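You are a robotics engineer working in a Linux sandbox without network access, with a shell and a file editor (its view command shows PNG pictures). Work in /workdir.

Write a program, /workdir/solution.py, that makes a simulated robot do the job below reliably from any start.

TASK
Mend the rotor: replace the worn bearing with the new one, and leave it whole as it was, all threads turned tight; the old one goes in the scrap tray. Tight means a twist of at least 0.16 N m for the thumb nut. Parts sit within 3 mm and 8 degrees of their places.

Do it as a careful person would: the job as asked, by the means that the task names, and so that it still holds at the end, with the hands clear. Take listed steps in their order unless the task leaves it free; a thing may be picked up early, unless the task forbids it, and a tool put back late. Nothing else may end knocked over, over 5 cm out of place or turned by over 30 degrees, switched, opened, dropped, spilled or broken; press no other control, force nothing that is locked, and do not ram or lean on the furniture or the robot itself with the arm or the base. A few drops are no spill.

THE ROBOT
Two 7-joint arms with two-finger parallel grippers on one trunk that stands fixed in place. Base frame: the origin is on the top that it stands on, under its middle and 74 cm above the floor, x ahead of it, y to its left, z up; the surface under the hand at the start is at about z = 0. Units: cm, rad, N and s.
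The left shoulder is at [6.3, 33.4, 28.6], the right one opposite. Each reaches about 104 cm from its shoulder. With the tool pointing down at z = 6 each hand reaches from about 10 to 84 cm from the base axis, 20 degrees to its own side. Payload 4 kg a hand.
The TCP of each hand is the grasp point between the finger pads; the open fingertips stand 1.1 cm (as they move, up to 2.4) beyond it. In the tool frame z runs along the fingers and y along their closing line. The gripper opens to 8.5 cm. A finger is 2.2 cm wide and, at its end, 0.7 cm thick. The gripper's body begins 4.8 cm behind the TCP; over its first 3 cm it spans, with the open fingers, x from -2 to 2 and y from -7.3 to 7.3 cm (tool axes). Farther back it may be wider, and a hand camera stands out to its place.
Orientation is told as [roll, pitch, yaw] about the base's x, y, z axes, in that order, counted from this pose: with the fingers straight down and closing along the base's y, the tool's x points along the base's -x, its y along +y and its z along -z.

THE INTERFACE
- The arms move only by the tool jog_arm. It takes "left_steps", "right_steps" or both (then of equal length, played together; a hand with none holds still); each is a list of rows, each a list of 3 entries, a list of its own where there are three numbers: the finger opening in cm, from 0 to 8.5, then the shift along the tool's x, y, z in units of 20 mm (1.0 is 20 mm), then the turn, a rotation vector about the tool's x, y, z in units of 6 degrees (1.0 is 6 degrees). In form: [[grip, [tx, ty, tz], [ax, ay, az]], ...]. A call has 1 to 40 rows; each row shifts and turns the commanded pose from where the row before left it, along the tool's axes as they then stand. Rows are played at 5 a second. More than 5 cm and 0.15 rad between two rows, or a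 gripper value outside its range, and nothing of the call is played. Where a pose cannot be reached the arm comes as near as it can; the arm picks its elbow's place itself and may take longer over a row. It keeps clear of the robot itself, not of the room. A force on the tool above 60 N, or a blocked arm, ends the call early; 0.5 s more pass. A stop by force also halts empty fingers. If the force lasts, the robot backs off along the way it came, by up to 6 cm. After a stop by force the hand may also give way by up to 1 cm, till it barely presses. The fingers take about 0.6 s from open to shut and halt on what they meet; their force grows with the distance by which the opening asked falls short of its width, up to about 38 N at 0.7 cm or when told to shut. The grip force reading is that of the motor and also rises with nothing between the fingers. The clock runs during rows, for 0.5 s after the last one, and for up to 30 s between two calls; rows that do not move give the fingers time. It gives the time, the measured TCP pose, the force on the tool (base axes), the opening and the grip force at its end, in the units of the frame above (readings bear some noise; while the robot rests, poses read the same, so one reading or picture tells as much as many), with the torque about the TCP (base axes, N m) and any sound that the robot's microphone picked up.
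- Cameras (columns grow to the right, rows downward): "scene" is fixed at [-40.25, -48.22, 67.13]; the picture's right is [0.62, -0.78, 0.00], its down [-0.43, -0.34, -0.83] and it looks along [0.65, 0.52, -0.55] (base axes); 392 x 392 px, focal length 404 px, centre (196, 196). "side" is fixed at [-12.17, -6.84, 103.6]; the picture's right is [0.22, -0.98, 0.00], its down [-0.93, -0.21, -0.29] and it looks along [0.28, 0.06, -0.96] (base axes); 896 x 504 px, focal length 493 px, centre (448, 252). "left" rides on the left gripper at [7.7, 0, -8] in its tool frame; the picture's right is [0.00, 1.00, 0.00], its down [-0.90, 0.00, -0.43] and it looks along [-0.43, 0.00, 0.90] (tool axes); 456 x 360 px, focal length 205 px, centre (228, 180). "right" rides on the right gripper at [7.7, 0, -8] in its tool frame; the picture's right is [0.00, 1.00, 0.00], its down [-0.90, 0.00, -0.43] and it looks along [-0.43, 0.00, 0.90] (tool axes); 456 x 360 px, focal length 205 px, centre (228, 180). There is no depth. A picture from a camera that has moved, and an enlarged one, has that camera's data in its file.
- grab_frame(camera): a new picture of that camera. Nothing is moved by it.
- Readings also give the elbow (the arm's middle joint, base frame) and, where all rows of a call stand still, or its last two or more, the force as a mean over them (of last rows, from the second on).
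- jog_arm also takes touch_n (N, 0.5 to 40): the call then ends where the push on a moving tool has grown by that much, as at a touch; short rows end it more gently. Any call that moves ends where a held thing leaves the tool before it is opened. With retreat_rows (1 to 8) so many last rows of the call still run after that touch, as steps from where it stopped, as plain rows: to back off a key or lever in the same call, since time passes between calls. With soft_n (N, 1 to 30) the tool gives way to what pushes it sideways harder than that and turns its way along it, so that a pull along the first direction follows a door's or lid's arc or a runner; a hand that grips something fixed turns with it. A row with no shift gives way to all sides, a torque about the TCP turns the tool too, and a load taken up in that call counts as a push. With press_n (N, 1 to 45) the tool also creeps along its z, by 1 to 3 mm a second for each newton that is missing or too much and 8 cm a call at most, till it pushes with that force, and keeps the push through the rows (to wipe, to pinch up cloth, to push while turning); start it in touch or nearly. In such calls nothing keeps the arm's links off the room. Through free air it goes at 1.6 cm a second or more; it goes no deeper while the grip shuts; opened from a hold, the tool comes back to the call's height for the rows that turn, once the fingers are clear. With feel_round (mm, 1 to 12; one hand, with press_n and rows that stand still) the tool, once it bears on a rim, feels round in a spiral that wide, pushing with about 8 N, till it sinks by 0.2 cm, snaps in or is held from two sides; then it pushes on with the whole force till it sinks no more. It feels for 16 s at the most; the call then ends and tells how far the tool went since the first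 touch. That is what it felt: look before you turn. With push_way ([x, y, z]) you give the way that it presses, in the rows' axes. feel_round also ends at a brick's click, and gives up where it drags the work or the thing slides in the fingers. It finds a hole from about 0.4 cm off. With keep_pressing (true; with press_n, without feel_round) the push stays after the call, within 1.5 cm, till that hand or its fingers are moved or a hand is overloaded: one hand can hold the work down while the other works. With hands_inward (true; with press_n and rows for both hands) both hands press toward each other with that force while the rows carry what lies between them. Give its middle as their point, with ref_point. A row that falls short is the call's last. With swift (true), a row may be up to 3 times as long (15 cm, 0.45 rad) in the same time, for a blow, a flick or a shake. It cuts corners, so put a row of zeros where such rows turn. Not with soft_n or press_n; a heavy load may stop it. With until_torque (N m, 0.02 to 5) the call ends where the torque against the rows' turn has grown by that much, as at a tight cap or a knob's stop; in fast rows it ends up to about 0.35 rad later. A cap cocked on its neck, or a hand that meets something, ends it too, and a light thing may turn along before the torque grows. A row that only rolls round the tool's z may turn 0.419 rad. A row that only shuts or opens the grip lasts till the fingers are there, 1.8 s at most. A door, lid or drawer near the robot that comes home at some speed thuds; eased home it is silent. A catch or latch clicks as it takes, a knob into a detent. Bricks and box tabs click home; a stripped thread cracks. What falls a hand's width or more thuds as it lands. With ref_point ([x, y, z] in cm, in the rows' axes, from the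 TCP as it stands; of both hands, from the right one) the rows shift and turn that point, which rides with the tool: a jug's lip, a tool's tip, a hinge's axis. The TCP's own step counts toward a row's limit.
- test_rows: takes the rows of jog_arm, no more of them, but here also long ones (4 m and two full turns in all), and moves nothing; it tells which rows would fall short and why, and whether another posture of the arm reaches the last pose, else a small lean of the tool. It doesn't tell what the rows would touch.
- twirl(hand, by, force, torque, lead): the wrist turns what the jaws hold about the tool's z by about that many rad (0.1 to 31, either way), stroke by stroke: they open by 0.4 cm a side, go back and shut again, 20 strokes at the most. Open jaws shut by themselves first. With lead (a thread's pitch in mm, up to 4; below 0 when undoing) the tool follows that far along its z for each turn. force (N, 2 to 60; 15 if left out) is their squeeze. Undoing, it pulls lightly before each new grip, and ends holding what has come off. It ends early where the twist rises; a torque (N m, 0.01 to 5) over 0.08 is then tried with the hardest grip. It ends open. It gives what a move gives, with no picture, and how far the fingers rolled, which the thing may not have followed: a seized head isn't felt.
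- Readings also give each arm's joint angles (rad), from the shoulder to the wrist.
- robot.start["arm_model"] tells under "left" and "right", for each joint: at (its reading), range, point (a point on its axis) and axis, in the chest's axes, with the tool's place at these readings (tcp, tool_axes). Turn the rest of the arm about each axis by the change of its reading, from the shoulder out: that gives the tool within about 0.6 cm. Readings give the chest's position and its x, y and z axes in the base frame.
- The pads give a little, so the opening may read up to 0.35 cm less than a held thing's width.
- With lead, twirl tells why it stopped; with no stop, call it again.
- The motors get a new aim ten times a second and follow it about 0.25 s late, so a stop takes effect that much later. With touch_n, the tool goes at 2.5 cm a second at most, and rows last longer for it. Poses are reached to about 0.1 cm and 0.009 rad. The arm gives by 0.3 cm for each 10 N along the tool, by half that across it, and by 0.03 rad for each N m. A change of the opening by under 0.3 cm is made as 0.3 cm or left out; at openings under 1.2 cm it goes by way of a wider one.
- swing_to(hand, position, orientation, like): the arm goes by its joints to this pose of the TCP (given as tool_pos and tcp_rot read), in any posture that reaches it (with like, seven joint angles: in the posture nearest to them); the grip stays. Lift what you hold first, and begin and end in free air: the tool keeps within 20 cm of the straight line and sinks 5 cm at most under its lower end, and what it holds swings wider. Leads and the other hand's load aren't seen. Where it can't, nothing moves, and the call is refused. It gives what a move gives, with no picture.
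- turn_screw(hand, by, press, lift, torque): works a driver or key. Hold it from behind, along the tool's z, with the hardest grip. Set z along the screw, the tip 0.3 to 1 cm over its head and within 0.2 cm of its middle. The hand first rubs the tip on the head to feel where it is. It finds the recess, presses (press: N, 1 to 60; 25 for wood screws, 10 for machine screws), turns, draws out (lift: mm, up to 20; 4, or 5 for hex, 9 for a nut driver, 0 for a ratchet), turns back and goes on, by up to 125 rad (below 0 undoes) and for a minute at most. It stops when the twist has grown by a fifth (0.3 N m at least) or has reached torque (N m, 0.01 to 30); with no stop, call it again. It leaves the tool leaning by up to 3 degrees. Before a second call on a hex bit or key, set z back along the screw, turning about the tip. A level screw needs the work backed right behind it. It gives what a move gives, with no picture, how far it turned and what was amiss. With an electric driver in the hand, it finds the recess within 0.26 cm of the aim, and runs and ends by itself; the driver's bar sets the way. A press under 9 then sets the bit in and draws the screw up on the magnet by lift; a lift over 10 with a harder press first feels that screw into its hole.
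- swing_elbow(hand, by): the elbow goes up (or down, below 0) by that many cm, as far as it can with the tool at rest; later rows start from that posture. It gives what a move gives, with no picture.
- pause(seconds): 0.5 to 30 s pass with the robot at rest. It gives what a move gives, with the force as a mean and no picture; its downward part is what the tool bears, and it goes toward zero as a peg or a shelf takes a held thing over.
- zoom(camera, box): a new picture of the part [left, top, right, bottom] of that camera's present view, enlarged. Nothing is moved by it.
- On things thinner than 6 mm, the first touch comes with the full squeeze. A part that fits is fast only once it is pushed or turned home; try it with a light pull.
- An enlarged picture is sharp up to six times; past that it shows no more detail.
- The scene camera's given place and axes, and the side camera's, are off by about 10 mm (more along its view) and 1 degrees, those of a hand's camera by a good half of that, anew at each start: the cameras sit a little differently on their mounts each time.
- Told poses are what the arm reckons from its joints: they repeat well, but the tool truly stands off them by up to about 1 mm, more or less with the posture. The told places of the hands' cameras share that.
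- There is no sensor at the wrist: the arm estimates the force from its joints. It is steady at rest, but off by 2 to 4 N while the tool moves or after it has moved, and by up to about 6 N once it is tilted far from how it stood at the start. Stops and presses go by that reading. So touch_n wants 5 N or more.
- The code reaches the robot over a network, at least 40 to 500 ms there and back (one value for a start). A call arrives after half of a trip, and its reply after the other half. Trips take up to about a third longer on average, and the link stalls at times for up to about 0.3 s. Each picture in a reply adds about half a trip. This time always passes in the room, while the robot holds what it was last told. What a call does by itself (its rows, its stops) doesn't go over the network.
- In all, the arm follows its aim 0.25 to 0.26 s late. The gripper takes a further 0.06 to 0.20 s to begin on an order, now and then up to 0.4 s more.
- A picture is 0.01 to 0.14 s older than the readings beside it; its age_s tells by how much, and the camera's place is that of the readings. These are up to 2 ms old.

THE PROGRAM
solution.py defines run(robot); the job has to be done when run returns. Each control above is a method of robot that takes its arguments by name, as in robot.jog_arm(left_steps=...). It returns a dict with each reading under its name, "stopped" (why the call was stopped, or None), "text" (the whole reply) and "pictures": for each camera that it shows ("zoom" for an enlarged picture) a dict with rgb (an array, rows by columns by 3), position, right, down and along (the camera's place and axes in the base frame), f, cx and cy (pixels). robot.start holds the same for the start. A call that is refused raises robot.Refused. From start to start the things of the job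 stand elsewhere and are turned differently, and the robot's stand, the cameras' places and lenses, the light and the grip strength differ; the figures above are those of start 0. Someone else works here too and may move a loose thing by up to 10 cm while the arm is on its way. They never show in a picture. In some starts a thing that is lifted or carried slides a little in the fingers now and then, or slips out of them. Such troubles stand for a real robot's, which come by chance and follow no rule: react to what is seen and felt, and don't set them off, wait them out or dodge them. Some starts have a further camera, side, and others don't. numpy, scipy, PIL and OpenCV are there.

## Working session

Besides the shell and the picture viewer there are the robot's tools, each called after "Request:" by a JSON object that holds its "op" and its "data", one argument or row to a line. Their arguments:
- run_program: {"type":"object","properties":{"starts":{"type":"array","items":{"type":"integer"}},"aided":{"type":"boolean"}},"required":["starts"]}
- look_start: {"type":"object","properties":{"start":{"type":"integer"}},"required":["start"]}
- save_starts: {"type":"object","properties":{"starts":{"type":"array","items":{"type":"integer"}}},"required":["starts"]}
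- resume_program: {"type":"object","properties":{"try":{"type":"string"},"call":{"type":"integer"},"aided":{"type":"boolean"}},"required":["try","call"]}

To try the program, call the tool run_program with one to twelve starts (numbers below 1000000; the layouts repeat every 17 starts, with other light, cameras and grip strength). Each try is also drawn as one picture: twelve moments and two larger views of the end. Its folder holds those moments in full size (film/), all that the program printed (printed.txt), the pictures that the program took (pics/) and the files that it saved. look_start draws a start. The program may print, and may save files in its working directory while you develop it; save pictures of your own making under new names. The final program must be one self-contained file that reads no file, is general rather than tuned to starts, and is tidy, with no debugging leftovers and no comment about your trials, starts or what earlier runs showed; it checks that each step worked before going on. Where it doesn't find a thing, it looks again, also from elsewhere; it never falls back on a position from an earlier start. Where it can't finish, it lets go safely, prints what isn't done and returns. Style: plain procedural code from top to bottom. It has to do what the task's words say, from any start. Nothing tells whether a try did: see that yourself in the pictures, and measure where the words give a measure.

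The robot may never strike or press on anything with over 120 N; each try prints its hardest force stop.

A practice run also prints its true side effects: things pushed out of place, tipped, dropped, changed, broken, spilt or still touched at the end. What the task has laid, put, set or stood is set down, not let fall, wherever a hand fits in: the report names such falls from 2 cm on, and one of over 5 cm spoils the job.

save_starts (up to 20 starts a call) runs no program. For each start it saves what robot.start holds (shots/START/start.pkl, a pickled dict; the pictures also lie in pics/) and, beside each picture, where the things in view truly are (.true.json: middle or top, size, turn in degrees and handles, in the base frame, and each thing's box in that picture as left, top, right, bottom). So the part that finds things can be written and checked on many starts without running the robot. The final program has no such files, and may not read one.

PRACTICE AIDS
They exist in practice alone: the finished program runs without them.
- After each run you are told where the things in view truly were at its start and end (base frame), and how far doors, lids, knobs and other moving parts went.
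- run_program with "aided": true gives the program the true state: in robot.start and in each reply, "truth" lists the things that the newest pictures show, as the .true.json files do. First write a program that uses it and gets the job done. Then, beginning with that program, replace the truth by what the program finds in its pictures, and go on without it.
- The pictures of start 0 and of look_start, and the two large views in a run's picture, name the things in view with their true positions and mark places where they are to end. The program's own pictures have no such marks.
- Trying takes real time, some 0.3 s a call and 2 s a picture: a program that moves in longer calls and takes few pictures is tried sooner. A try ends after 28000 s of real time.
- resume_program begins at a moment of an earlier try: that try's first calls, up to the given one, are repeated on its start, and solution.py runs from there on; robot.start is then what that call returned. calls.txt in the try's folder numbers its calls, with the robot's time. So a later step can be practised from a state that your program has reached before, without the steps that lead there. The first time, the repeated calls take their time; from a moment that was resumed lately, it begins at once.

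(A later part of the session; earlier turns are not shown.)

```bash
cd /workdir; cat src/a_head.py src/b_see.py
```

```text
"""Mend the spray rotor: take it apart, swap the worn bearing for the new one and build it up again.

One hand does the work while the other arm stands tall out of the way. Lengths are in cm, angles in degrees.
A part's place is the middle of its top face. The hand's yaw is the direction in which its camera stands out,
and its tilt is how far it leans that way.
"""
from contextlib import suppress
from itertools import product
from types import SimpleNamespace

import cv2
import numpy as np
from scipy import ndimage, optimize, signal, spatial
from scipy.spatial.transform import Rotation, Slerp

NUT, RINSE, RING, SPACER, WASH = "thumb nut", "rinse arm", "slide ring", "spacer", "wash arm"
WORN, NEW, TRAY, ROTOR = "worn bearing", "new bearing", "scrap tray", "rotor"
STACK = [NUT, RINSE, RING, SPACER, WASH]

# Ways to hold a part: (dislike, tilt of the hand, how far the hub is from the pads toward the camera,
# yaw of the hand against a spray arm).
ROUND_HOLDS = [(0, 0, 0, 0), (2, -30, 0, 0), (3, -40, 0, 0)]
RINSE_HOLDS = [(0, 0, 0, 0), (1.5, 0, 0, 22), (1.5, 0, 0, -22), (2, -30, 0, 0), (3, -30, 0, 22), (3, -30, 0, -22),
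               (4, -40, 0, 22), (4, -40, 0, -22), (5, -30, 3.5, 0), (6, -40, 3.5, 0)]
WASH_HOLDS = [(0, 0, 3.8, 0), (1.5, 0, 4.8, 0), (2, 0, -3.8, 0), (1, -18, 3.6, 0), (3, 15, -3.6, 0), (3, -30, 0, 0),
              (4, -40, 0, 0), (5, -25, 3.4, 0), (7, -40, 3.6, 0)]

# top: height of the top face on the spindle; rims: radii of the two edges on that face; bite: how far below it
# the fingertips go; reach and girth: half the length and width of a spray arm.
PARTS = {
    name: SimpleNamespace(top=top, height=height, radius=radius, rims=np.array(rims), bite=bite, reach=reach,
                          girth=girth, colour=colour, holds=holds)
    for name, top, height, radius, rims, bite, reach, girth, colour, holds in [
        (NUT, 13.9, 1.7, 1.7, (1.65, 0.6), 1.4, 0, 0, "green", ROUND_HOLDS),
        (RINSE, 12.1, 2.0, 1.7, (1.67, 0.92), 1.55, 13.5, 0.7, None, RINSE_HOLDS),
        (RING, 10.1, 0.8, 2.0, (1.97, 0.89), 0.68, 0, 0, None, ROUND_HOLDS),
        (SPACER, 9.3, 2.0, 1.35, (1.31, 0.9), 1.4, 0, 0, None, ROUND_HOLDS),
        (WASH, 7.3, 2.6, 2.4, (2.35, 0.92), 2.15, 15.8, 1.65, None, WASH_HOLDS),
        (WORN, 4.7, 1.2, 2.1, (2.08, 0.9), 1.08, 0, 0, "brown", ROUND_HOLDS),
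        (NEW, 4.7, 1.2, 2.1, (2.08, 0.9), 1.08, 0, 0, "blue", ROUND_HOLDS)]}
SPINDLE_TOP = 13.9
ROTOR_SHAPE = [(4.5, 0.5), (3, 3.5), (0.8, SPINDLE_TOP)]  # radius and height of foot, housing and spindle
PITCH = 0.15
TRAY_HALF, TRAY_FLOOR, TRAY_RIM = np.array([6.0, 4.5]), 0.4, 2.6
HUES = {"green": (110, 170), "blue": (200, 245), "red": (-18, 14), "brown": (14, 48)}

TRAVEL_HEIGHT = 19.5  # of the TCP: whatever it carries clears the spindle
FINGER_GAP = 1.3  # how much wider than a part the fingers open
UPPER_ARM, FOREARM, HAND_LENGTH, SHOULDER_HEIGHT = 42.1, 31.4, 30.95, 28.6
MAST_FOOT, MAST_HEAD = np.array([0.0, 0.0, 10.0]), np.array([-19.0, 0.0, 84.0])
MAST_BAR = np.array([[-9.3, 0, 9.5], [4.3, 0, 9.5]])
MAP_HALF, MAP_STEP = 60, 0.5
ALL_YAWS = np.arange(0.0, 360, 15)
UNFIT = 50  # the cost from which a pose is out of the question
DETOUR = 12  # the cost of laying a part down to take it another way
UP = np.array([0.0, 0.0, 1.0])


class Stuck(Exception):
    """The job cannot go on."""


class OutOfReach(Stuck):
    """A part can't be seen or can't be got at."""


class Slipped(Exception):
    """The held part has left the fingers."""


# ---------------------------------------------------------------- geometry

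def heading(yaw):
    """The level unit vector(s) of that yaw."""
    angle = np.radians(yaw)
    return np.stack([np.cos(angle), np.sin(angle), np.zeros_like(angle)], -1)


def azimuth(vector):
    return np.degrees(np.arctan2(vector[..., 1], vector[..., 0]))


def wrapped(angle, period=360):
    return (angle + period / 2) % period - period / 2


def attitude(yaw, tilt=0):
    """The tool's axes, as the columns of a matrix, for one or many yaws and tilts."""
    yaw, tilt = np.broadcast_arrays(yaw, np.radians(tilt))
    ahead, cos, sin = heading(yaw), np.cos(tilt)[..., None], np.sin(tilt)[..., None]
    return np.stack([ahead * cos - UP * sin, heading(yaw - 90), -ahead * sin - UP * cos], -1)


def yaw_and_tilt(axes):
    yaw = azimuth(axes[:, 1]) + 90
    return yaw, np.degrees(np.arctan2(-axes[:, 2] @ heading(yaw), -axes[2, 2]))


def at_height(point, height):
    return np.array([point[0], point[1], height], float)


def fingertip(opening):
    """How far the fingertips stand beyond the TCP."""
    return 5.715 * np.sqrt(1 - (opening / 11.43 - 0.103) ** 2) - 3.285


def make_hold(name, dislike, tilt, along, skew):
    """A way to hold a part, with the part's place in the tool frame."""
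    part = PARTS[name]
    width = 2 * (part.girth if along else part.radius)
    axes, sine = attitude(0, tilt), np.sin(np.radians(tilt))
    tcp = np.array([-sine, 0, 1.1 * abs(sine) - part.bite]) - fingertip(width) * axes[:, 2]
    return SimpleNamespace(name=name, dislike=dislike, tilt=tilt, along=along, skew=skew, width=width,
                           offset=axes.T @ (np.array([along, 0, 0]) - tcp))


HOLDS = {name: [make_hold(name, dislike, tilt, along, skew + end) for dislike, tilt, along, skew in part.holds
                for end in ((0, 180) if part.reach else (0,))] for name, part in PARTS.items()}


def hold_pose(hold, face, yaw):
    """The pose(s) of the tool that put the held part's top face there."""
    axes = attitude(yaw, hold.tilt)
    return face - axes @ hold.offset, axes


def supposing(job, **changes):
    """The job as it would stand with these changes."""
    return SimpleNamespace(**{**vars(job), **changes})


# ---------------------------------------------------------------- pictures

def make_view(job, picture, camera):
    """A picture in neutral colours, with its camera's pose as it is told."""
    rgb = picture["rgb"].astype(np.float32)
    if camera not in job.white:
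        lit = rgb[(rgb.min(-1) > 25) & (rgb.max(-1) < 245)]
        job.white[camera] = np.median(lit.mean(1, keepdims=True) / lit, 0).astype(np.float32)
    return SimpleNamespace(rgb=rgb * job.white[camera], camera=camera, origin=np.array(picture["position"], float),
                           axes=np.column_stack([picture["right"], picture["down"], picture["along"]]),
                           f=picture["f"], centre=np.array([picture["cx"], picture["cy"]], float))


def camera_pose(job, view):
    """The camera's pose, set right by what is known of how it sits on its mount."""
    fault = job.mount_fault.get(view.camera, np.zeros(6))
    return view.origin + view.axes @ fault[:3], view.axes @ Rotation.from_rotvec(fault[3:]).as_matrix()


def project(job, view, points):
    origin, axes = camera_pose(job, view)
    local = (points - origin) @ axes
    return view.centre + view.f * local[..., :2] / np.maximum(local[..., 2:], 1e-3)


def back_project(job, view, pixels, height):
    origin, axes = camera_pose(job, view)
    rays = (pixels - view.centre) / view.f @ axes[:, :2].T + axes[:, 2]
    return origin + rays * (height - origin[2]) / np.minimum(rays[..., 2:], -1e-3)


def sample(job, view, image, points):
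    """The image's values at a two-dimensional array of points; zero out of view."""
    pixels = np.clip(project(job, view, points) - 0.5, -9, 9999).astype(np.float32)
    return cv2.remap(image, pixels[..., 0], pixels[..., 1], cv2.INTER_LINEAR)


def level_grid(middle, half, step):
    ticks = np.arange(-round(half / step), round(half / step) + 1) * step
    x, y = np.meshgrid(ticks, ticks)
    return middle + np.stack([x, y, 0 * x], -1)


def grab(job, camera=None):
    camera = camera or job.hand
    return make_view(job, job.robot.grab_frame(camera=camera)["pictures"][camera], camera)


def close_up(job, point, half):
    """An enlarged picture of the hand's camera that spans so many cm to each side of the point."""
    lens = job.lenses[job.hand]
    local = (job.axes.T @ (point - job.pos) - lens.origin) @ lens.axes
    middle = lens.centre + lens.f * local[:2] / local[2]
    span = lens.f * (half + 0.8) * np.linalg.norm(local) / local[2] ** 2
    box = np.r_[np.maximum(middle - span, 0), np.minimum(middle + span, 2 * lens.centre)]
    if min(box[2:] - box[:2]) < 20:
        return grab(job)
    return make_view(job, job.robot.zoom(camera=job.hand, box=[int(v) for v in box])["pictures"]["zoom"], job.hand)


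def coloured(rgb, colour):
    hue, saturation, value = np.moveaxis(cv2.cvtColor(rgb / 255, cv2.COLOR_RGB2HSV), -1, 0)
    low, high = HUES[colour]
    pale = 0.5 if colour in ("red", "blue") else 0.25
    return ((hue - low) % 360 < high - low) & (saturation > pale) & (value * saturation > 0.06)


def colour_spots(job, view, name):
    """(doubt, place) of the patches that have the thing's colour and size and aren't printed on paper."""
    part = PARTS.get(name, SimpleNamespace(colour="red", radius=5.5, height=TRAY_RIM))
    top = part.top if name == NUT else part.height
    depth = 1.0 if name == NUT else part.height
    mask = coloured(view.rgb, part.colour)
    grey = view.rgb.mean(-1)
    patches, _ = ndimage.label(ndimage.binary_dilation(mask, iterations=2))
    spots = []
    for index in np.nonzero(np.bincount(patches[mask], minlength=1) >= 12)[0]:
        patch = mask & (patches == index)
        middle = np.argwhere(patch).mean(0)[::-1] + 0.5
        place = at_height(back_project(job, view, middle, top - depth / 2), top)
        if np.hypot(*place[:2]) > 75:
            continue
        rim = place + part.radius * heading(np.arange(0, 360, 20))
        outline = project(job, view, np.vstack([rim, rim - depth * UP])).astype(np.float32)
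        size = patch.sum() / (0.9 * cv2.contourArea(cv2.convexHull(outline)))
        away = ndimage.distance_transform_edt(~patch) / np.ptp(outline[:, 0])
        around = grey[(away > 0.2) & (away < (0.4 if name == TRAY else 1.2))]
        paper = np.mean(around > 1.25 * view.rgb[patch].max(1).mean())
        if 0.25 < size < 1.6 and paper < 0.7:
            spots.append((abs(np.log(size)) + 1.5 * paper, place))
    return sorted(spots, key=lambda spot: spot[0])


def slopes(image):
    """Gradients of the three colours' logarithms, as complex numbers."""
    logs = np.log(image + 15)
    return sum(unit * ndimage.gaussian_filter(logs, (1.2, 1.2, 0), order=order)
               for unit, order in ((1, (0, 1, 0)), (1j, (1, 0, 0))))


def fit_rims(slope, rims, middle, scale):
    """Refine the middle and the scale of circles with these radii (pixels) to the steepest slopes near them."""
    rays = heading(np.arange(0, 360, 5))[:, :2]
    for window in (5, 3):
        shifts, terms, misses = np.linspace(-window, window, 31), [], []
        for rim in rims:
            probes = (middle + rays[:, None] * (scale * rim + shifts)[:, None]).astype(np.float32)
            across = sum(cv2.remap(np.float32(values), probes[..., 0], probes[..., 1], cv2.INTER_LINEAR)
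                         * rays[:, axis, None, None] for axis, values in enumerate((slope.real, slope.imag)))
            strength = np.linalg.norm(across, axis=-1)
            peak = strength.argmax(1)
            seen = (peak > 0) & (peak < 30) & (strength.max(1) > 0.012)
            terms.append(np.column_stack([rays, np.full(len(rays), rim)])[seen])
            misses.append(shifts[peak][seen])
        terms, misses = np.vstack(terms), np.concatenate(misses)
        change = optimize.least_squares(lambda x: terms @ x - misses, np.zeros(3), loss="cauchy", f_scale=0.7).x
        middle, scale = middle + change[:2], scale + change[2]
    return middle, scale


def find_face(job, view, name, guess, search):
    """The middle of the part's top face, from its two round edges, within so many cm of the guess; or None.

    It is taken to be as high as the guess, unless a close look shows it clearly larger or smaller than that.
    """
    part, close = PARTS[name], search < 2
    scales = np.arange(0.92, 1.19, 0.02) if close else [1.0]
    step = max(0.025, 0.5 * np.linalg.norm(guess - view.origin) / view.f)
    size = int(scales[-1] * part.rims[0] / step) + 6
    grid = level_grid(guess, search + size * step, step)
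    image = sample(job, view, view.rgb, grid)
    slope = slopes(image)
    edges = (slope ** 2).sum(-1)
    edges /= abs(edges) + 0.015 ** 2
    spokes = level_grid(np.zeros(3), size * step, step) @ [1, 1j, 0] + 1e-9
    face = (abs(spokes) > part.rims[1]) & (abs(spokes) < part.rims[0])
    tint = coloured(image, part.colour) if part.colour else ~sum(coloured(image, c) for c in HUES).astype(bool)
    tinted = signal.fftconvolve(tint, face / face.sum(), "valid") > 0.6
    scores = []
    for scale in scales:
        rings = [np.exp(-0.5 * ((abs(spokes) - scale * rim) / (1.6 * step)) ** 2) for rim in part.rims]
        fits = [signal.fftconvolve(edges, ring / ring.sum() * spokes.conj() / spokes, "valid").real for ring in rings]
        scores.append(np.sqrt(np.maximum(fits, 0).prod(0)) * tinted - abs(scale - 1) / 2)
    if np.max(scores) < (0.28 if close else 0.4):
        return None
    index, row, column = np.unravel_index(np.argmax(scores), np.shape(scores))
    middle, scale = fit_rims(slope, part.rims / step, np.array([column, row]) + size, scales[index])
    face, origin = grid[0, 0] + step * np.append(middle, 0), camera_pose(job, view)[0]
    return origin + (face - origin) / scale if close and abs(scale - 1) > 0.05 else face


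def arm_yaw(job, views, name, face, guess=0, span=90):
    """The yaw at which a spray arm with its hub there stands out best from what is beside it."""
    part = PARTS[name]
    yaws = guess + np.arange(-span - 4, span + 4.1, 0.5)
    stations = np.linspace(4, part.reach - 1.2, 18)
    girth = part.girth - (0.025 * (stations - 4) if name == WASH else 0 * stations)
    stations, girth = np.r_[stations, -stations], np.r_[girth, girth]
    axis = face - UP * part.height / 2 + heading(yaws)[:, None] * stations[:, None]
    across = heading(yaws + 90)[:, None]
    score = np.zeros(len(yaws))
    for view in views:
        logs = np.log(view.rgb.mean(-1) + 15)
        for side in (-1, 1):
            inner, outer = (sample(job, view, logs, axis + side * across * (girth + shift)[:, None])
                            for shift in (-0.4, 0.45))
            score += np.where((inner > 0) & (outer > 0), np.clip(inner - outer, -0.3, 0.3), 0).sum(1)
        if name == RINSE:
            brass = cv2.GaussianBlur(np.float32(coloured(view.rgb, "brown")), (0, 0), 1)
            nozzles = face + heading(yaws)[:, None] * np.array([-11.5, -6.5, 6.5, 11.5])[:, None]
            score += 4 * sample(job, view, brass, nozzles).sum(1)
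    return yaws[8:-8][ndimage.gaussian_filter1d(score, 2)[8:-8].argmax()]


def find_outline(job, view, name, guess):
    """The middle and yaw of the tray, or of a part that stands on its edge, if it shows near the guess; or None."""
    half, height, colour = TRAY_HALF, TRAY_RIM, "red"
    if name != TRAY:
        part = PARTS[name]
        half = (part.reach - 1.2, 0.75) if part.reach else (part.radius, part.height / 2)
        height, colour = 1.3 * part.radius, part.colour
    grid = level_grid(at_height(guess, height), 16 + half[0], 0.2)
    image = sample(job, view, view.rgb, grid)
    tone = np.log(image.mean(-1) + 15) * (-1 if name == SPACER else 1)
    mask = coloured(image, colour) if colour else ndimage.white_tophat(tone, 25) > 0.25
    spokes, best = level_grid(np.zeros(3), half[0] + 3, 0.2), (0.6, None)
    for yaw in range(0, 180, 2):
        outside = (abs(spokes @ heading(yaw + np.array([0, 90])).T) - half).max(-1)
        rim, around = (outside > -1) & (outside < 0), (outside > 0) & (outside < 1)
        fit = signal.fftconvolve(mask, rim / rim.sum() - around / around.sum(), "same")
        if fit.max() > best[0]:
            best = fit.max(), SimpleNamespace(face=grid.reshape(-1, 3)[fit.argmax()], yaw=yaw)
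    return best[1]


def table_votes(job, view):
    """For each cell of the map: 1 if this view shows bare table there, -1 if something else, 0 if it is hidden."""
    grid = level_grid(job.spindle, MAP_HALF, MAP_STEP)
    origin, axes = camera_pose(job, view)
    fingers = hand_spheres(view.opening)
    spheres = [np.column_stack([view.pos + fingers[:, :3] @ view.tool.T, fingers[:, 3] + 0.5])[fingers[:, 2] > -8]]
    rods = [(MAST_FOOT, MAST_HEAD, 2.4), (*MAST_BAR, 3.0)] + [(base, base + 50 * UP, 5) for base in job.bases.values()]
    spheres += [np.column_stack([np.linspace(first, last, 50), np.full(50, radius)]) for first, last, radius in rods]
    hidden = np.zeros(view.rgb.shape[:2], np.uint8)
    for *middle, radius in np.vstack(spheres):
        depth = (middle - origin) @ axes[:, 2]
        if depth > 0.5 * np.linalg.norm(middle - origin):
            spot = project(job, view, np.array(middle))
            cv2.circle(hidden, (int(spot[0]), int(spot[1])), int(1.2 * view.f * radius / depth), 1, -1)
    shown = sample(job, view, 1 - np.float32(hidden), grid) > 0.99
    shown &= np.linalg.norm(grid - origin, axis=-1) < 2 * origin[2]
    image = sample(job, view, cv2.GaussianBlur(view.rgb, (0, 0), 1), grid) + 5
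    near = shown & (np.linalg.norm(grid - at_height(origin, 0), axis=-1) < 30)
    tone = np.log(image / np.percentile(image[near], 40, axis=0))
    return shown * np.where((tone.mean(-1) < 0.55) & (np.ptp(tone, axis=-1) < 0.25), 1, -1)


def room_around(cells):
    """Each cell's distance to the nearest of these."""
    return ndimage.distance_transform_edt(~cells) * MAP_STEP if cells.any() else np.full(cells.shape, 99.0)


def update_map(job):
    """From all views so far: how far each cell is from anything but bare table, and from big unknown things."""
    grid = level_grid(job.spindle, MAP_HALF, MAP_STEP)
    votes = sum(table_votes(job, view) for view in job.overviews)
    strange = (votes < 0) & (np.linalg.norm(grid - job.spindle, axis=-1) > 19)
    if TRAY in job.places:
        strange &= np.linalg.norm(grid - at_height(job.places[TRAY].face, 0), axis=-1) > 8
    cores = room_around(~strange) > 1.2
    patches, _ = ndimage.label(room_around(cores) < 5.5)
    big = np.zeros(cores.shape, np.uint8)
    for index in np.nonzero(np.bincount(patches[cores], minlength=1) * MAP_STEP ** 2 > 25)[0]:
        cv2.fillConvexPoly(big, cv2.convexHull(np.argwhere((cores & (patches == index)).T).astype(np.int32)), 1)
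    job.big_room = room_around(big > 0) - 1.5
    job.bare_room = np.minimum(room_around(votes <= 0), job.big_room)


def map_value(job, cells, points):
    index = (points[..., :2] - job.spindle[:2] + MAP_HALF) / MAP_STEP
    index = np.clip(np.round(index).astype(int), 0, len(cells) - 1)
    return cells[index[..., 1], index[..., 0]]
```

```bash
cd /workdir; cat src/c_plan.py
```

```text
# ---------------------------------------------------------------- room for the hand

def hand_spheres(opening):
    """Spheres (x, y, z, radius) in the tool frame that fill out the hand and the wrist."""
    tip, half = fingertip(opening), opening / 2
    spheres = [(0, 0, -9.5, 3.9), (0, 0, -13, 4.2), (8.3, 0, -9.3, 1.9), (5.5, 0, -10.5, 1.3), (-4.2, 0, -10, 2.2)]
    spheres += [(0, 0, z, 4.8) for z in (-17.5, -22, -26.5, -31)]
    for side in (-1, 1):
        spheres += [(x, side * (half + 0.35), tip - back, 0.6) for x in (-0.55, 0.55) for back in (0.6, 1.7, 2.8)]
        spheres += [(0, side * (half + 1.2), tip - 4.5, 1.6), (0, side * min(half + 2.0, 5.3), -4.8, 2.0),
                    (0, side * 3.2, -7.3, 2.3), (6, side * 2.6, -16, 2.1)]
    return np.array(spheres)


def part_spheres(name, yaw):
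    """Spheres that fill out a part, from the middle of its top face."""
    part = PARTS[name]
    spheres = [(0, 0, -part.height / 2, part.radius)]
    if part.reach:
        radius = max(part.girth - 0.3, 0.9)
        spheres += [(*(heading(yaw) * along - UP * part.height / 2), radius)
                    for along in np.linspace(radius - part.reach, part.reach - radius, 12)]
    return np.array(spheres)


def obstacles(job, skip):
    """All that is known to stand around, as upright slabs with round ends: (end, end, radius, foot, top)."""
    slabs = [((0, 0), (0, 0), 5.3, 0, 8.5), ((-9.3, 0), (4.3, 0), 2.8, 8.5, 10.5)]
    for hand, base in job.bases.items():
        slabs += [(base, base, 4.8, 0, 17), (base, base, 5.4, 17, 34 if hand == job.hand else 45)]
    if ROTOR not in skip and job.spindle is not None:
        slabs += [(job.spindle, job.spindle, radius, 0, top) for radius, top in ROTOR_SHAPE]
    for name, place in [*job.places.items(), *job.reserved.items()]:
        if name in skip or (ROTOR in skip and on_spindle(job, place)):
            continue
        if name == TRAY:
            along, across = heading(place.yaw) * TRAY_HALF[0], heading(place.yaw + 90) * TRAY_HALF[1]
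            corners = place.face + np.array([along + across, along - across, -along - across, across - along])
            slabs += [(corners[index - 1], corners[index], 0.4, 0, TRAY_RIM) for index in range(4)]
        else:
            part, top = PARTS[name], place.face[2]
            arm = heading(place.yaw) * max(part.reach - part.girth, 0)
            slabs += [(place.face, place.face, part.radius, top - part.height, top),
                      (place.face - arm, place.face + arm, part.girth, top - part.height, top)]
    return slabs


def on_spindle(job, place):
    return np.linalg.norm((place.face - job.spindle)[:2]) < 0.7


def mast_gaps(points):
    mast = MAST_HEAD - MAST_FOOT
    share = np.clip((points - MAST_FOOT) @ mast / (mast @ mast), 0, 1)
    return np.linalg.norm(points - MAST_FOOT - share[..., None] * mast, axis=-1) - 1.9


def gaps(job, points, skip, from_above=False):
    """The points' distances to the nearest obstacle; from above, heights don't count."""
    flat, height, nearest = points[..., 0] + 1j * points[..., 1], points[..., 2], mast_gaps(points)
    for first, last, radius, foot, top in obstacles(job, skip):
        first, line = complex(*first[:2]), complex(*last[:2]) - complex(*first[:2])
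        share = np.clip(((flat - first) / line).real, 0, 1) if line else 0
        beside = abs(flat - first - share * line) - radius
        over = np.full_like(beside, -99) if from_above else np.maximum(height - top, foot - height)
        nearest = np.minimum(nearest, np.where((beside > 0) & (over > 0), np.hypot(beside, over),
                                               np.maximum(beside, over)))
    return nearest


def beyond(corners, points):
    """How far the points lie outside of the corners' outline as seen from above, and in which direction."""
    sides = spatial.ConvexHull(np.array(corners)[:, :2]).equations
    over = points[..., :2] @ sides[:, :2].T + sides[:, 2]
    return over.max(-1), sides[over.argmax(-1), :2]


def wrist_azimuth(job, pos, axes):
    return azimuth(pos - HAND_LENGTH * axes[..., 2] - job.bases[job.hand])


def pose_costs(job, pos, axes, opening, hold=None, skip=()):
    """How bad each of many poses is, by its room and by how near the arm comes to its limits, elbow up."""
    shoulder = at_height(job.bases[job.hand], SHOULDER_HEIGHT)
    wrist = pos - HAND_LENGTH * axes[:, :, 2]
    span, facing = np.linalg.norm(wrist - shoulder, axis=1), wrist_azimuth(job, pos, axes)
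    slope = np.arcsin((wrist - shoulder)[:, 2] / span) + np.arccos(
        np.clip((UPPER_ARM ** 2 + span ** 2 - FOREARM ** 2) / (2 * UPPER_ARM * span), -1, 1))
    elbow = shoulder + UPPER_ARM * (heading(facing) * np.cos(slope)[:, None] + UP * np.sin(slope)[:, None])
    ahead, left = (wrist - elbow) / FOREARM, heading(facing + 90)
    turn = np.stack([np.cross(left, ahead), left, ahead], 1) @ axes  # of the hand against the forearm
    swivel, bend = abs(azimuth(turn[:, :, 2])), np.degrees(np.arccos(np.clip(turn[:, 2, 2], -1, 1)))
    roll = abs(wrapped(azimuth(axes[:, :, 1]) + 90 - facing))

    spheres = hand_spheres(opening)
    if hold:
        load = part_spheres(hold.name, -hold.skew)
        load[:, :3] = hold.offset + load[:, :3] @ attitude(0, hold.tilt)
        spheres = np.vstack([spheres, load])
    forearm = wrist[:, None] + (elbow - wrist)[:, None] * np.array([0.2, 0.4, 0.6, 0.8, 1.0])[:, None]
    points = np.hstack([pos[:, None] + spheres[:, :3] @ axes.transpose(0, 2, 1), forearm])
    radii = np.append(spheres[:, 3], np.full(5, 4.5))
    room = (gaps(job, points, skip) - radii).min(1)

    cost = np.maximum(3 - room, 0) ** 2 / 3
    cost += np.maximum(np.maximum(28 - span, span - 67), 0) / 2 + np.maximum(abs(azimuth(turn[:, 2])) - 140, 0) / 12
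    cost += np.maximum(25 - bend, 0) / 2 + np.maximum(swivel - 100, 0) / 10  # a straight wrist may flip over
    arm, idle = points[:, radii > 4.4], next(base for hand, base in job.bases.items() if hand != job.hand)
    cost += 2 * np.maximum(14.5 - np.linalg.norm((arm - idle)[..., :2], axis=-1).min(1), 0)
    cost += np.maximum(12 - mast_gaps(arm[:, 2:]).min(1), 0)  # the elbow would swing out to dodge the mast
    cost += np.clip(beyond(job.indoors + job.table, arm)[0].max(1) + 2, 0, 15) ** 2 / 8  # a wall may stand there
    cost += UNFIT * ((room < 0.15) | (span < 24.8) | (span > 72.3) | (abs(facing) > 165))
    cost += UNFIT * ((swivel > 150) | (bend > 114) | (roll > 169))
    if job.big_room is not None:
        beside = np.where(points[..., 2] - radii < 29, map_value(job, job.big_room, points) - radii, 99).min(1)
        cost += np.minimum(np.maximum(4 - beside, 0) ** 2 / 2, 30)
    return cost


def site_costs(job, hold, face, yaws, skip, loaded=False):
    """How bad it is to work on a part at that place with each of the yaws, going straight down and up."""
    pos, axes = hold_pose(hold, face, yaws)
    if ROTOR in skip and hold.name in (WORN, NEW) and not hold.tilt:
        return np.full(len(pos), UNFIT)  # a bearing sits so low that the palm has to lean past the spindle
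    lifted = loaded or ROTOR not in skip
    stages = [(pos[:, 2], loaded), ((2 * pos[:, 2] + TRAVEL_HEIGHT) / 3, lifted), (0 * pos[:, 2] + TRAVEL_HEIGHT, lifted)]
    return np.max([pose_costs(job, np.column_stack([pos[:, :2], height]), axes, hold.width + FINGER_GAP,
                              hold if load else None, skip) for height, load in stages], 0)


def turns_to(job, pos, axes):
    """By how much the yaw has to change to get to the pose(s) without passing the wrist's stop."""
    yaw, facing = yaw_and_tilt(job.axes)[0], wrist_azimuth(job, job.pos, job.axes)
    joint = np.degrees(reading(job, "joint angles")[6]) * job.senses[job.hand]
    roll = joint + wrapped(yaw - facing - joint)
    new_facing = wrist_azimuth(job, pos, axes)
    return new_facing - facing + wrapped(azimuth(axes[..., 1]) + 90 - new_facing) - roll


def candidate_routes(start, end):
    """Ways between two states (x, y, z, yaw, tilt) that bulge out, turn early or late and may stand the hand upright.

    Each is a list of states, two to a row.
    """
    share = np.linspace(0, 1, 25)
    midway = np.minimum(1.3 * np.sin(np.pi * share), 1)
    bulges = [(0, 0)] + [(size, yaw) for size in (7, 14, 22, 30) for yaw in range(0, 360, 45)]
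    timings = np.clip([share, 2 * share, 2 * share - 1, 2 * share - 0.5], 0, 1)
    for (size, yaw), timing, upright in product(bulges, timings, range(1 + (abs(start[4] + end[4]) > 30))):
        progress = np.clip(0.5 + (share - 0.5) * (1 + size / 45), 0, 1)
        route = start + (end - start) * np.column_stack([progress, progress, share, timing, timing])
        route[:, :3] += size * heading(yaw) * midway[:, None]
        route[:, 4] *= 1 - 0.75 * upright * midway
        steps = np.diff(route, axis=0)
        rows = np.maximum(np.linalg.norm(steps[:, :3], axis=1) / 4, np.linalg.norm(steps[:, 3:], axis=1) / 7.8)
        rows = np.r_[0, np.cumsum(rows + 1e-6)]
        marks = np.linspace(0, rows[-1], 2 * int(rows[-1]) + 3)
        yield np.column_stack([np.interp(marks, rows, column) for column in route.T])


def find_route(job, pos, axes, then=()):
    """A clear way to the pose, as a list of poses, that the arm can follow and go on from; or None."""
    start = np.r_[job.pos, yaw_and_tilt(job.axes)]
    end = np.r_[pos, start[3] + turns_to(job, pos, axes), yaw_and_tilt(axes)[1]]
    ranked = []
    for route in candidate_routes(start, end):
        if len(ranked) > 2 and 0.04 * len(route) > ranked[2][0]:
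            continue
        costs = pose_costs(job, route[:, :3], attitude(route[:, 3], route[:, 4]), job.held.width if job.held else 5.5,
                           job.held)
        worst, excess = costs.max() - max(costs[0], costs[-1]), np.maximum(costs - min(costs[0], costs[-1]), 0)
        overhang = max(beyond(job.table, route)[0].max(), 0) if job.held else 0
        if worst < 20:
            ranked.append((worst + 2 * excess.mean() + 0.2 * overhang + 0.04 * len(route), route))
            ranked.sort(key=lambda entry: entry[0])
    for _, route in ranked[:3]:
        poses = [(state[:3], attitude(*state[3:])) for state in route[2::2]]
        if in_reach(job, poses[::-3][::-1] + list(then)):
            return poses
    return None


# ---------------------------------------------------------------- moving

def reading(job, name):
    return np.array(job.reply[f"{job.hand}_{name}"], float)


def read_pose(job):
    job.pos = reading(job, "tool_pos")
    job.axes = Rotation.from_euler("xyz", reading(job, "tcp_rot")).as_matrix() @ attitude(180)


def rows_through(job, poses, step, turn):
    """Rows that lead the tool through the poses, each at most so long (cm) and turning so much (rad).

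    The arm keeps its aim in whole tenths of a millimetre. So do the rows, or the rounding would add up.
    """
    pos, axes, rows = job.pos.round(2), job.axes, []
    for next_pos, next_axes in poses:
        spin = Rotation.from_matrix(axes.T @ next_axes).as_rotvec()
        count = int(max(np.linalg.norm(next_pos - pos) / step, np.linalg.norm(spin) / turn)) + 1
        for point in np.linspace(pos, next_pos, count + 1)[1:].round(2):
            rows.append([float(job.opening), (axes.T @ (point - pos) / 2).tolist(),
                         (np.degrees(spin) / count / 6).tolist()])
            pos, axes = point, axes @ Rotation.from_rotvec(spin / count).as_matrix()
    return rows


def in_reach(job, poses):
    rows = rows_through(job, poses, 15, 0.6)
    return "every row is in reach" in job.robot.test_rows(**{f"{job.hand}_steps": rows[:40]})["text"]


def move(job, poses, step=4.5, turn=0.145, still=0, **guards):
    """Lead the tool through the poses; tells whether it got to the end."""
    rows = rows_through(job, poses, step, turn) + [[float(job.opening), [0, 0, 0], [0, 0, 0]]] * still
    job.pos, job.axes = poses[-1]
    for first in range(0, len(rows), 40):
        job.reply = job.robot.jog_arm(**{f"{job.hand}_steps": rows[first:first + 40]}, **guards)
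        arrived = not job.reply["stopped"] and "out of reach" not in job.reply["text"]
        if not arrived:
            read_pose(job)
            break
    if job.held and (reading(job, "width") < 0.7 * job.held.width or "left the tool" in job.reply["text"]):
        raise Slipped
    if job.reply["stopped"] and not guards:
        job.bumps += 1
        if job.bumps > 3:
            raise Stuck("the hand keeps running into something")
    return arrived


def shift(job, by, **options):
    return move(job, [(job.pos + by, job.axes)], **options)


def set_fingers(job, opening):
    job.opening = opening
    shift(job, 0)


def rise(job, **guards):
    """Go straight up to the height of travel; tells whether the hand is about there."""
    top = at_height(job.pos, TRAVEL_HEIGHT)
    if job.pos[2] < top[2] - 0.3:
        way = [(at_height(job.pos, min(job.pos[2] + 1.5, top[2])), job.axes), (top, job.axes)]
        move(job, way, step=0.5 if guards else 3.0, **guards)
    return job.pos[2] > top[2] - 1.8


def lower(job, height):
    """Feel the way down to where the TCP should come to rest; tells how far above that it is held up."""
    push = 7
    for _ in range(6):
        before = job.pos[2]
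        near = before < height + 0.75
        goal = at_height(job.pos, height - 0.6 if near else height + 0.5)
        if move(job, [(goal, job.axes)], step=0.13 if near else 0.5, touch_n=push - 2 * near):
            if near:
                break
        elif job.pos[2] < height + 0.2 or (push > 7 and job.pos[2] > before - 0.2):
            break
        else:
            push = 12
    return reading(job, "tool_pos")[2] - height


def swing(job, pos, axes, joints):
    """Go to the pose in the posture nearest to these joint angles, if the arm can."""
    turn = Rotation.from_matrix(axes @ attitude(180).T).as_euler("xyz")
    with suppress(job.robot.Refused):
        job.reply = job.robot.swing_to(hand=job.hand, position=pos.tolist(), orientation=turn.tolist(),
                                       like=[float(angle) for angle in joints])
        read_pose(job)


def arm_at(job, joints):
    """By the arm's model: a point on each joint and then the TCP; each joint's axis and then the tool's three."""
    model = job.robot.start["arm_model"][job.hand]
    points = np.vstack([model["point"], model["tcp"]]) + job.robot.start["chest position"]
    lines = np.vstack([model["axis"], model["tool_axes"]])
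    for index in range(6, -1, -1):
        turn = cv2.Rodrigues(lines[index] * (joints[index] - model["at"][index]))[0]
        points[index:] = points[index] + (points[index:] - points[index]) @ turn.T
        lines[index:] = lines[index:] @ turn.T
    return points, lines


def solve_joints(job, joints, pos, axes, free=True):
    """The joint angles at a pose close by, with the least change of the free joints, as the arm finds them."""
    for _ in range(3):
        points, lines = arm_at(job, joints)
        miss = np.r_[(pos - points[7]) / 100, Rotation.from_matrix(axes @ lines[7:]).as_rotvec()]
        rates = np.hstack([np.cross(lines[:7], points[7] - points[:7]) / 100, lines[:7]]).T * free
        joints = joints + rates.T @ np.linalg.solve(rates @ rates.T + 1e-4 * np.eye(6), miss)
    return joints


def elbow_stray(job, joints):
    """How far the elbow is to one side of the line from shoulder to wrist; twice that where a wall may stand."""
    elbow, _, wrist = arm_at(job, joints)[0][3:6]
    base, outside = job.bases[job.hand], beyond(job.indoors + job.table, elbow)[0] > 0
    return abs((elbow - base) @ heading(azimuth(wrist - base) + 90)) * (1 + outside)


def mend_posture(job):
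    """Bring the elbow back up if it has strayed, by untwisting the upper arm, and the wrist if it has flipped over."""
    joints, pose = reading(job, "joint angles"), (job.pos, job.axes)
    if elbow_stray(job, joints) < 5 and joints[5] > 0:
        return
    for twist in np.linspace(joints[2], 0, 9):
        joints[2] = twist
        joints = solve_joints(job, joints, *pose, np.arange(7) != 2)
    if joints[5] > 0:
        return swing(job, *pose, joints)
    joints[4:] = wrapped(joints[4:] * [1, -1, 1] + [np.pi, 0, np.pi], 2 * np.pi)
    shift(job, 5 * UP)
    swing(job, job.pos, job.axes, joints)
    move(job, [pose])


def travel(job, route):
    """Follow a route, halting to mend the posture now and then, and where the elbow would stray or the wrist flip."""
    while route:
        joints = before = reading(job, "joint angles")
        for count, pose in enumerate(route[:10], 1):
            joints = solve_joints(job, joints, *pose)
            if count > 2 and (elbow_stray(job, joints) > 8 or joints[5] < 0 < before[5]):
                break
        if not move(job, route[:count]):
            return False
        mend_posture(job)
        route = route[count:]
    return True


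def go_to_best(job, pos, axes, costs, drop=0.0, hover=0.0, tries=10):
    """Travel to the best of the poses from which the tool can also sink by drop, and sink until hover is left."""
    if not rise(job):
        return None
    drop = np.broadcast_to(drop, len(pos))
    for index in np.argsort(costs + abs(turns_to(job, pos, axes)) / 150)[:tries]:
        if costs[index] >= UNFIT:
            break
        route = find_route(job, pos[index], axes[index], [(pos[index] - drop[index] * UP, axes[index])])
        if route and hover is None:
            return index
        if route and travel(job, route) and shift(job, min(hover - drop[index], 0) * UP):
            read_pose(job)
            return index
    return None


def approach(job, hold, face, yaws, skip, hover=None):
    """Go over a place, in two legs if need be, and tell the yaw chosen, or None. Without hover, only try it out."""
    yaws = np.atleast_1d(yaws)
    pos, axes = hold_pose(hold, face, yaws)
    above = np.column_stack([pos[:, :2], np.full(len(pos), TRAVEL_HEIGHT)])
    costs = site_costs(job, hold, face, yaws, skip, loaded=bool(job.held) and ROTOR not in skip)
    index = go_to_best(job, above, axes, costs, TRAVEL_HEIGHT - pos[:, 2], hover)
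    if index is None and hover is not None and costs.min() < UNFIT and look_down(job, face, 28):
        index = go_to_best(job, above, axes, costs, TRAVEL_HEIGHT - pos[:, 2], hover)
    return None if index is None else yaws[index]


def look_down(job, point, height=24, yaws=ALL_YAWS, back=3):
    """A wide picture that shows the point clear of the fingers; or None if the hand can't get there.

    An upright hand stands so many cm back from the point, a leaning one farther.
    """
    choices = [(at_height(point - (back - 0.35 * tilt + behind) * heading(yaw) + beside * heading(yaw + 90), height),
                attitude(yaw, tilt), 0.3 * np.hypot(behind, beside) + abs(tilt) / 15)
               for yaw in yaws for tilt in ([job.held.tilt] if job.held else [0, -25])
               for behind in (-4, 0, 7) for beside in (-14, -7, 0, 7, 14)]
    pos, axes, dislike = (np.array(column) for column in zip(*choices))
    if go_to_best(job, pos, axes, dislike + pose_costs(job, pos, axes, 5.5, job.held)) is None:
        return None
    view = grab(job)
    view.pos, view.tool, view.opening = job.pos, job.axes, reading(job, "width")
    return view


def stand_aside(job):
    """Stretch the arm up over its base, leaning away from the rotor if that is close by."""
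    shift(job, max(32 - job.pos[2], 0) * UP)
    base = job.bases[job.hand]
    facing = azimuth(job.spindle - base)
    start, yaw = wrist_azimuth(job, job.pos, job.axes), yaw_and_tilt(job.axes)[0]
    swivel = Rotation.from_euler("zyz", [-facing, -75, facing], degrees=True).as_matrix()
    blend = Slerp([0, 1], Rotation.from_matrix([job.axes, swivel @ attitude(yaw + facing - start)]))
    wrists = np.linspace(job.pos - HAND_LENGTH * job.axes[:, 2], at_height(base + 16 * heading(facing), 97), 11)
    way = [(wrist + HAND_LENGTH * axes[:, 2], axes)
           for wrist, axes in zip(wrists, blend(np.linspace(0, 1, 11)).as_matrix())]
    move(job, way[1:])
    joints = reading(job, "joint angles")
    job.parked[job.hand] = SimpleNamespace(way=way, joints=joints)
    if np.linalg.norm(job.spindle - base) < 14:
        sense = job.senses[job.hand]
        axes = attitude(facing, -90) @ Rotation.from_euler("z", -joints[6] * sense).as_matrix()
        swing(job, at_height(base + 15.6 * heading(facing), 98), axes,
              [np.radians(facing) * sense, -0.44, 0, 0.52, 0, 1.49, joints[6]])


def use_hand(job, hand):
    job.hand = hand
    job.opening = min(float(reading(job, "width")), 8.5)
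    read_pose(job)


def change_hands(job, hand):
    """Stand the other arm aside and get this one ready to work."""
    for other in job.bases:
        if other != hand and other not in job.parked:
            use_hand(job, other)
            stand_aside(job)
    if hand != job.hand:
        use_hand(job, hand)
    if hand in job.parked:
        parked = job.parked.pop(hand)
        if np.linalg.norm(job.pos - parked.way[-1][0]) > 10:
            swing(job, *parked.way[-1], parked.joints)
        move(job, parked.way[::-1])
```

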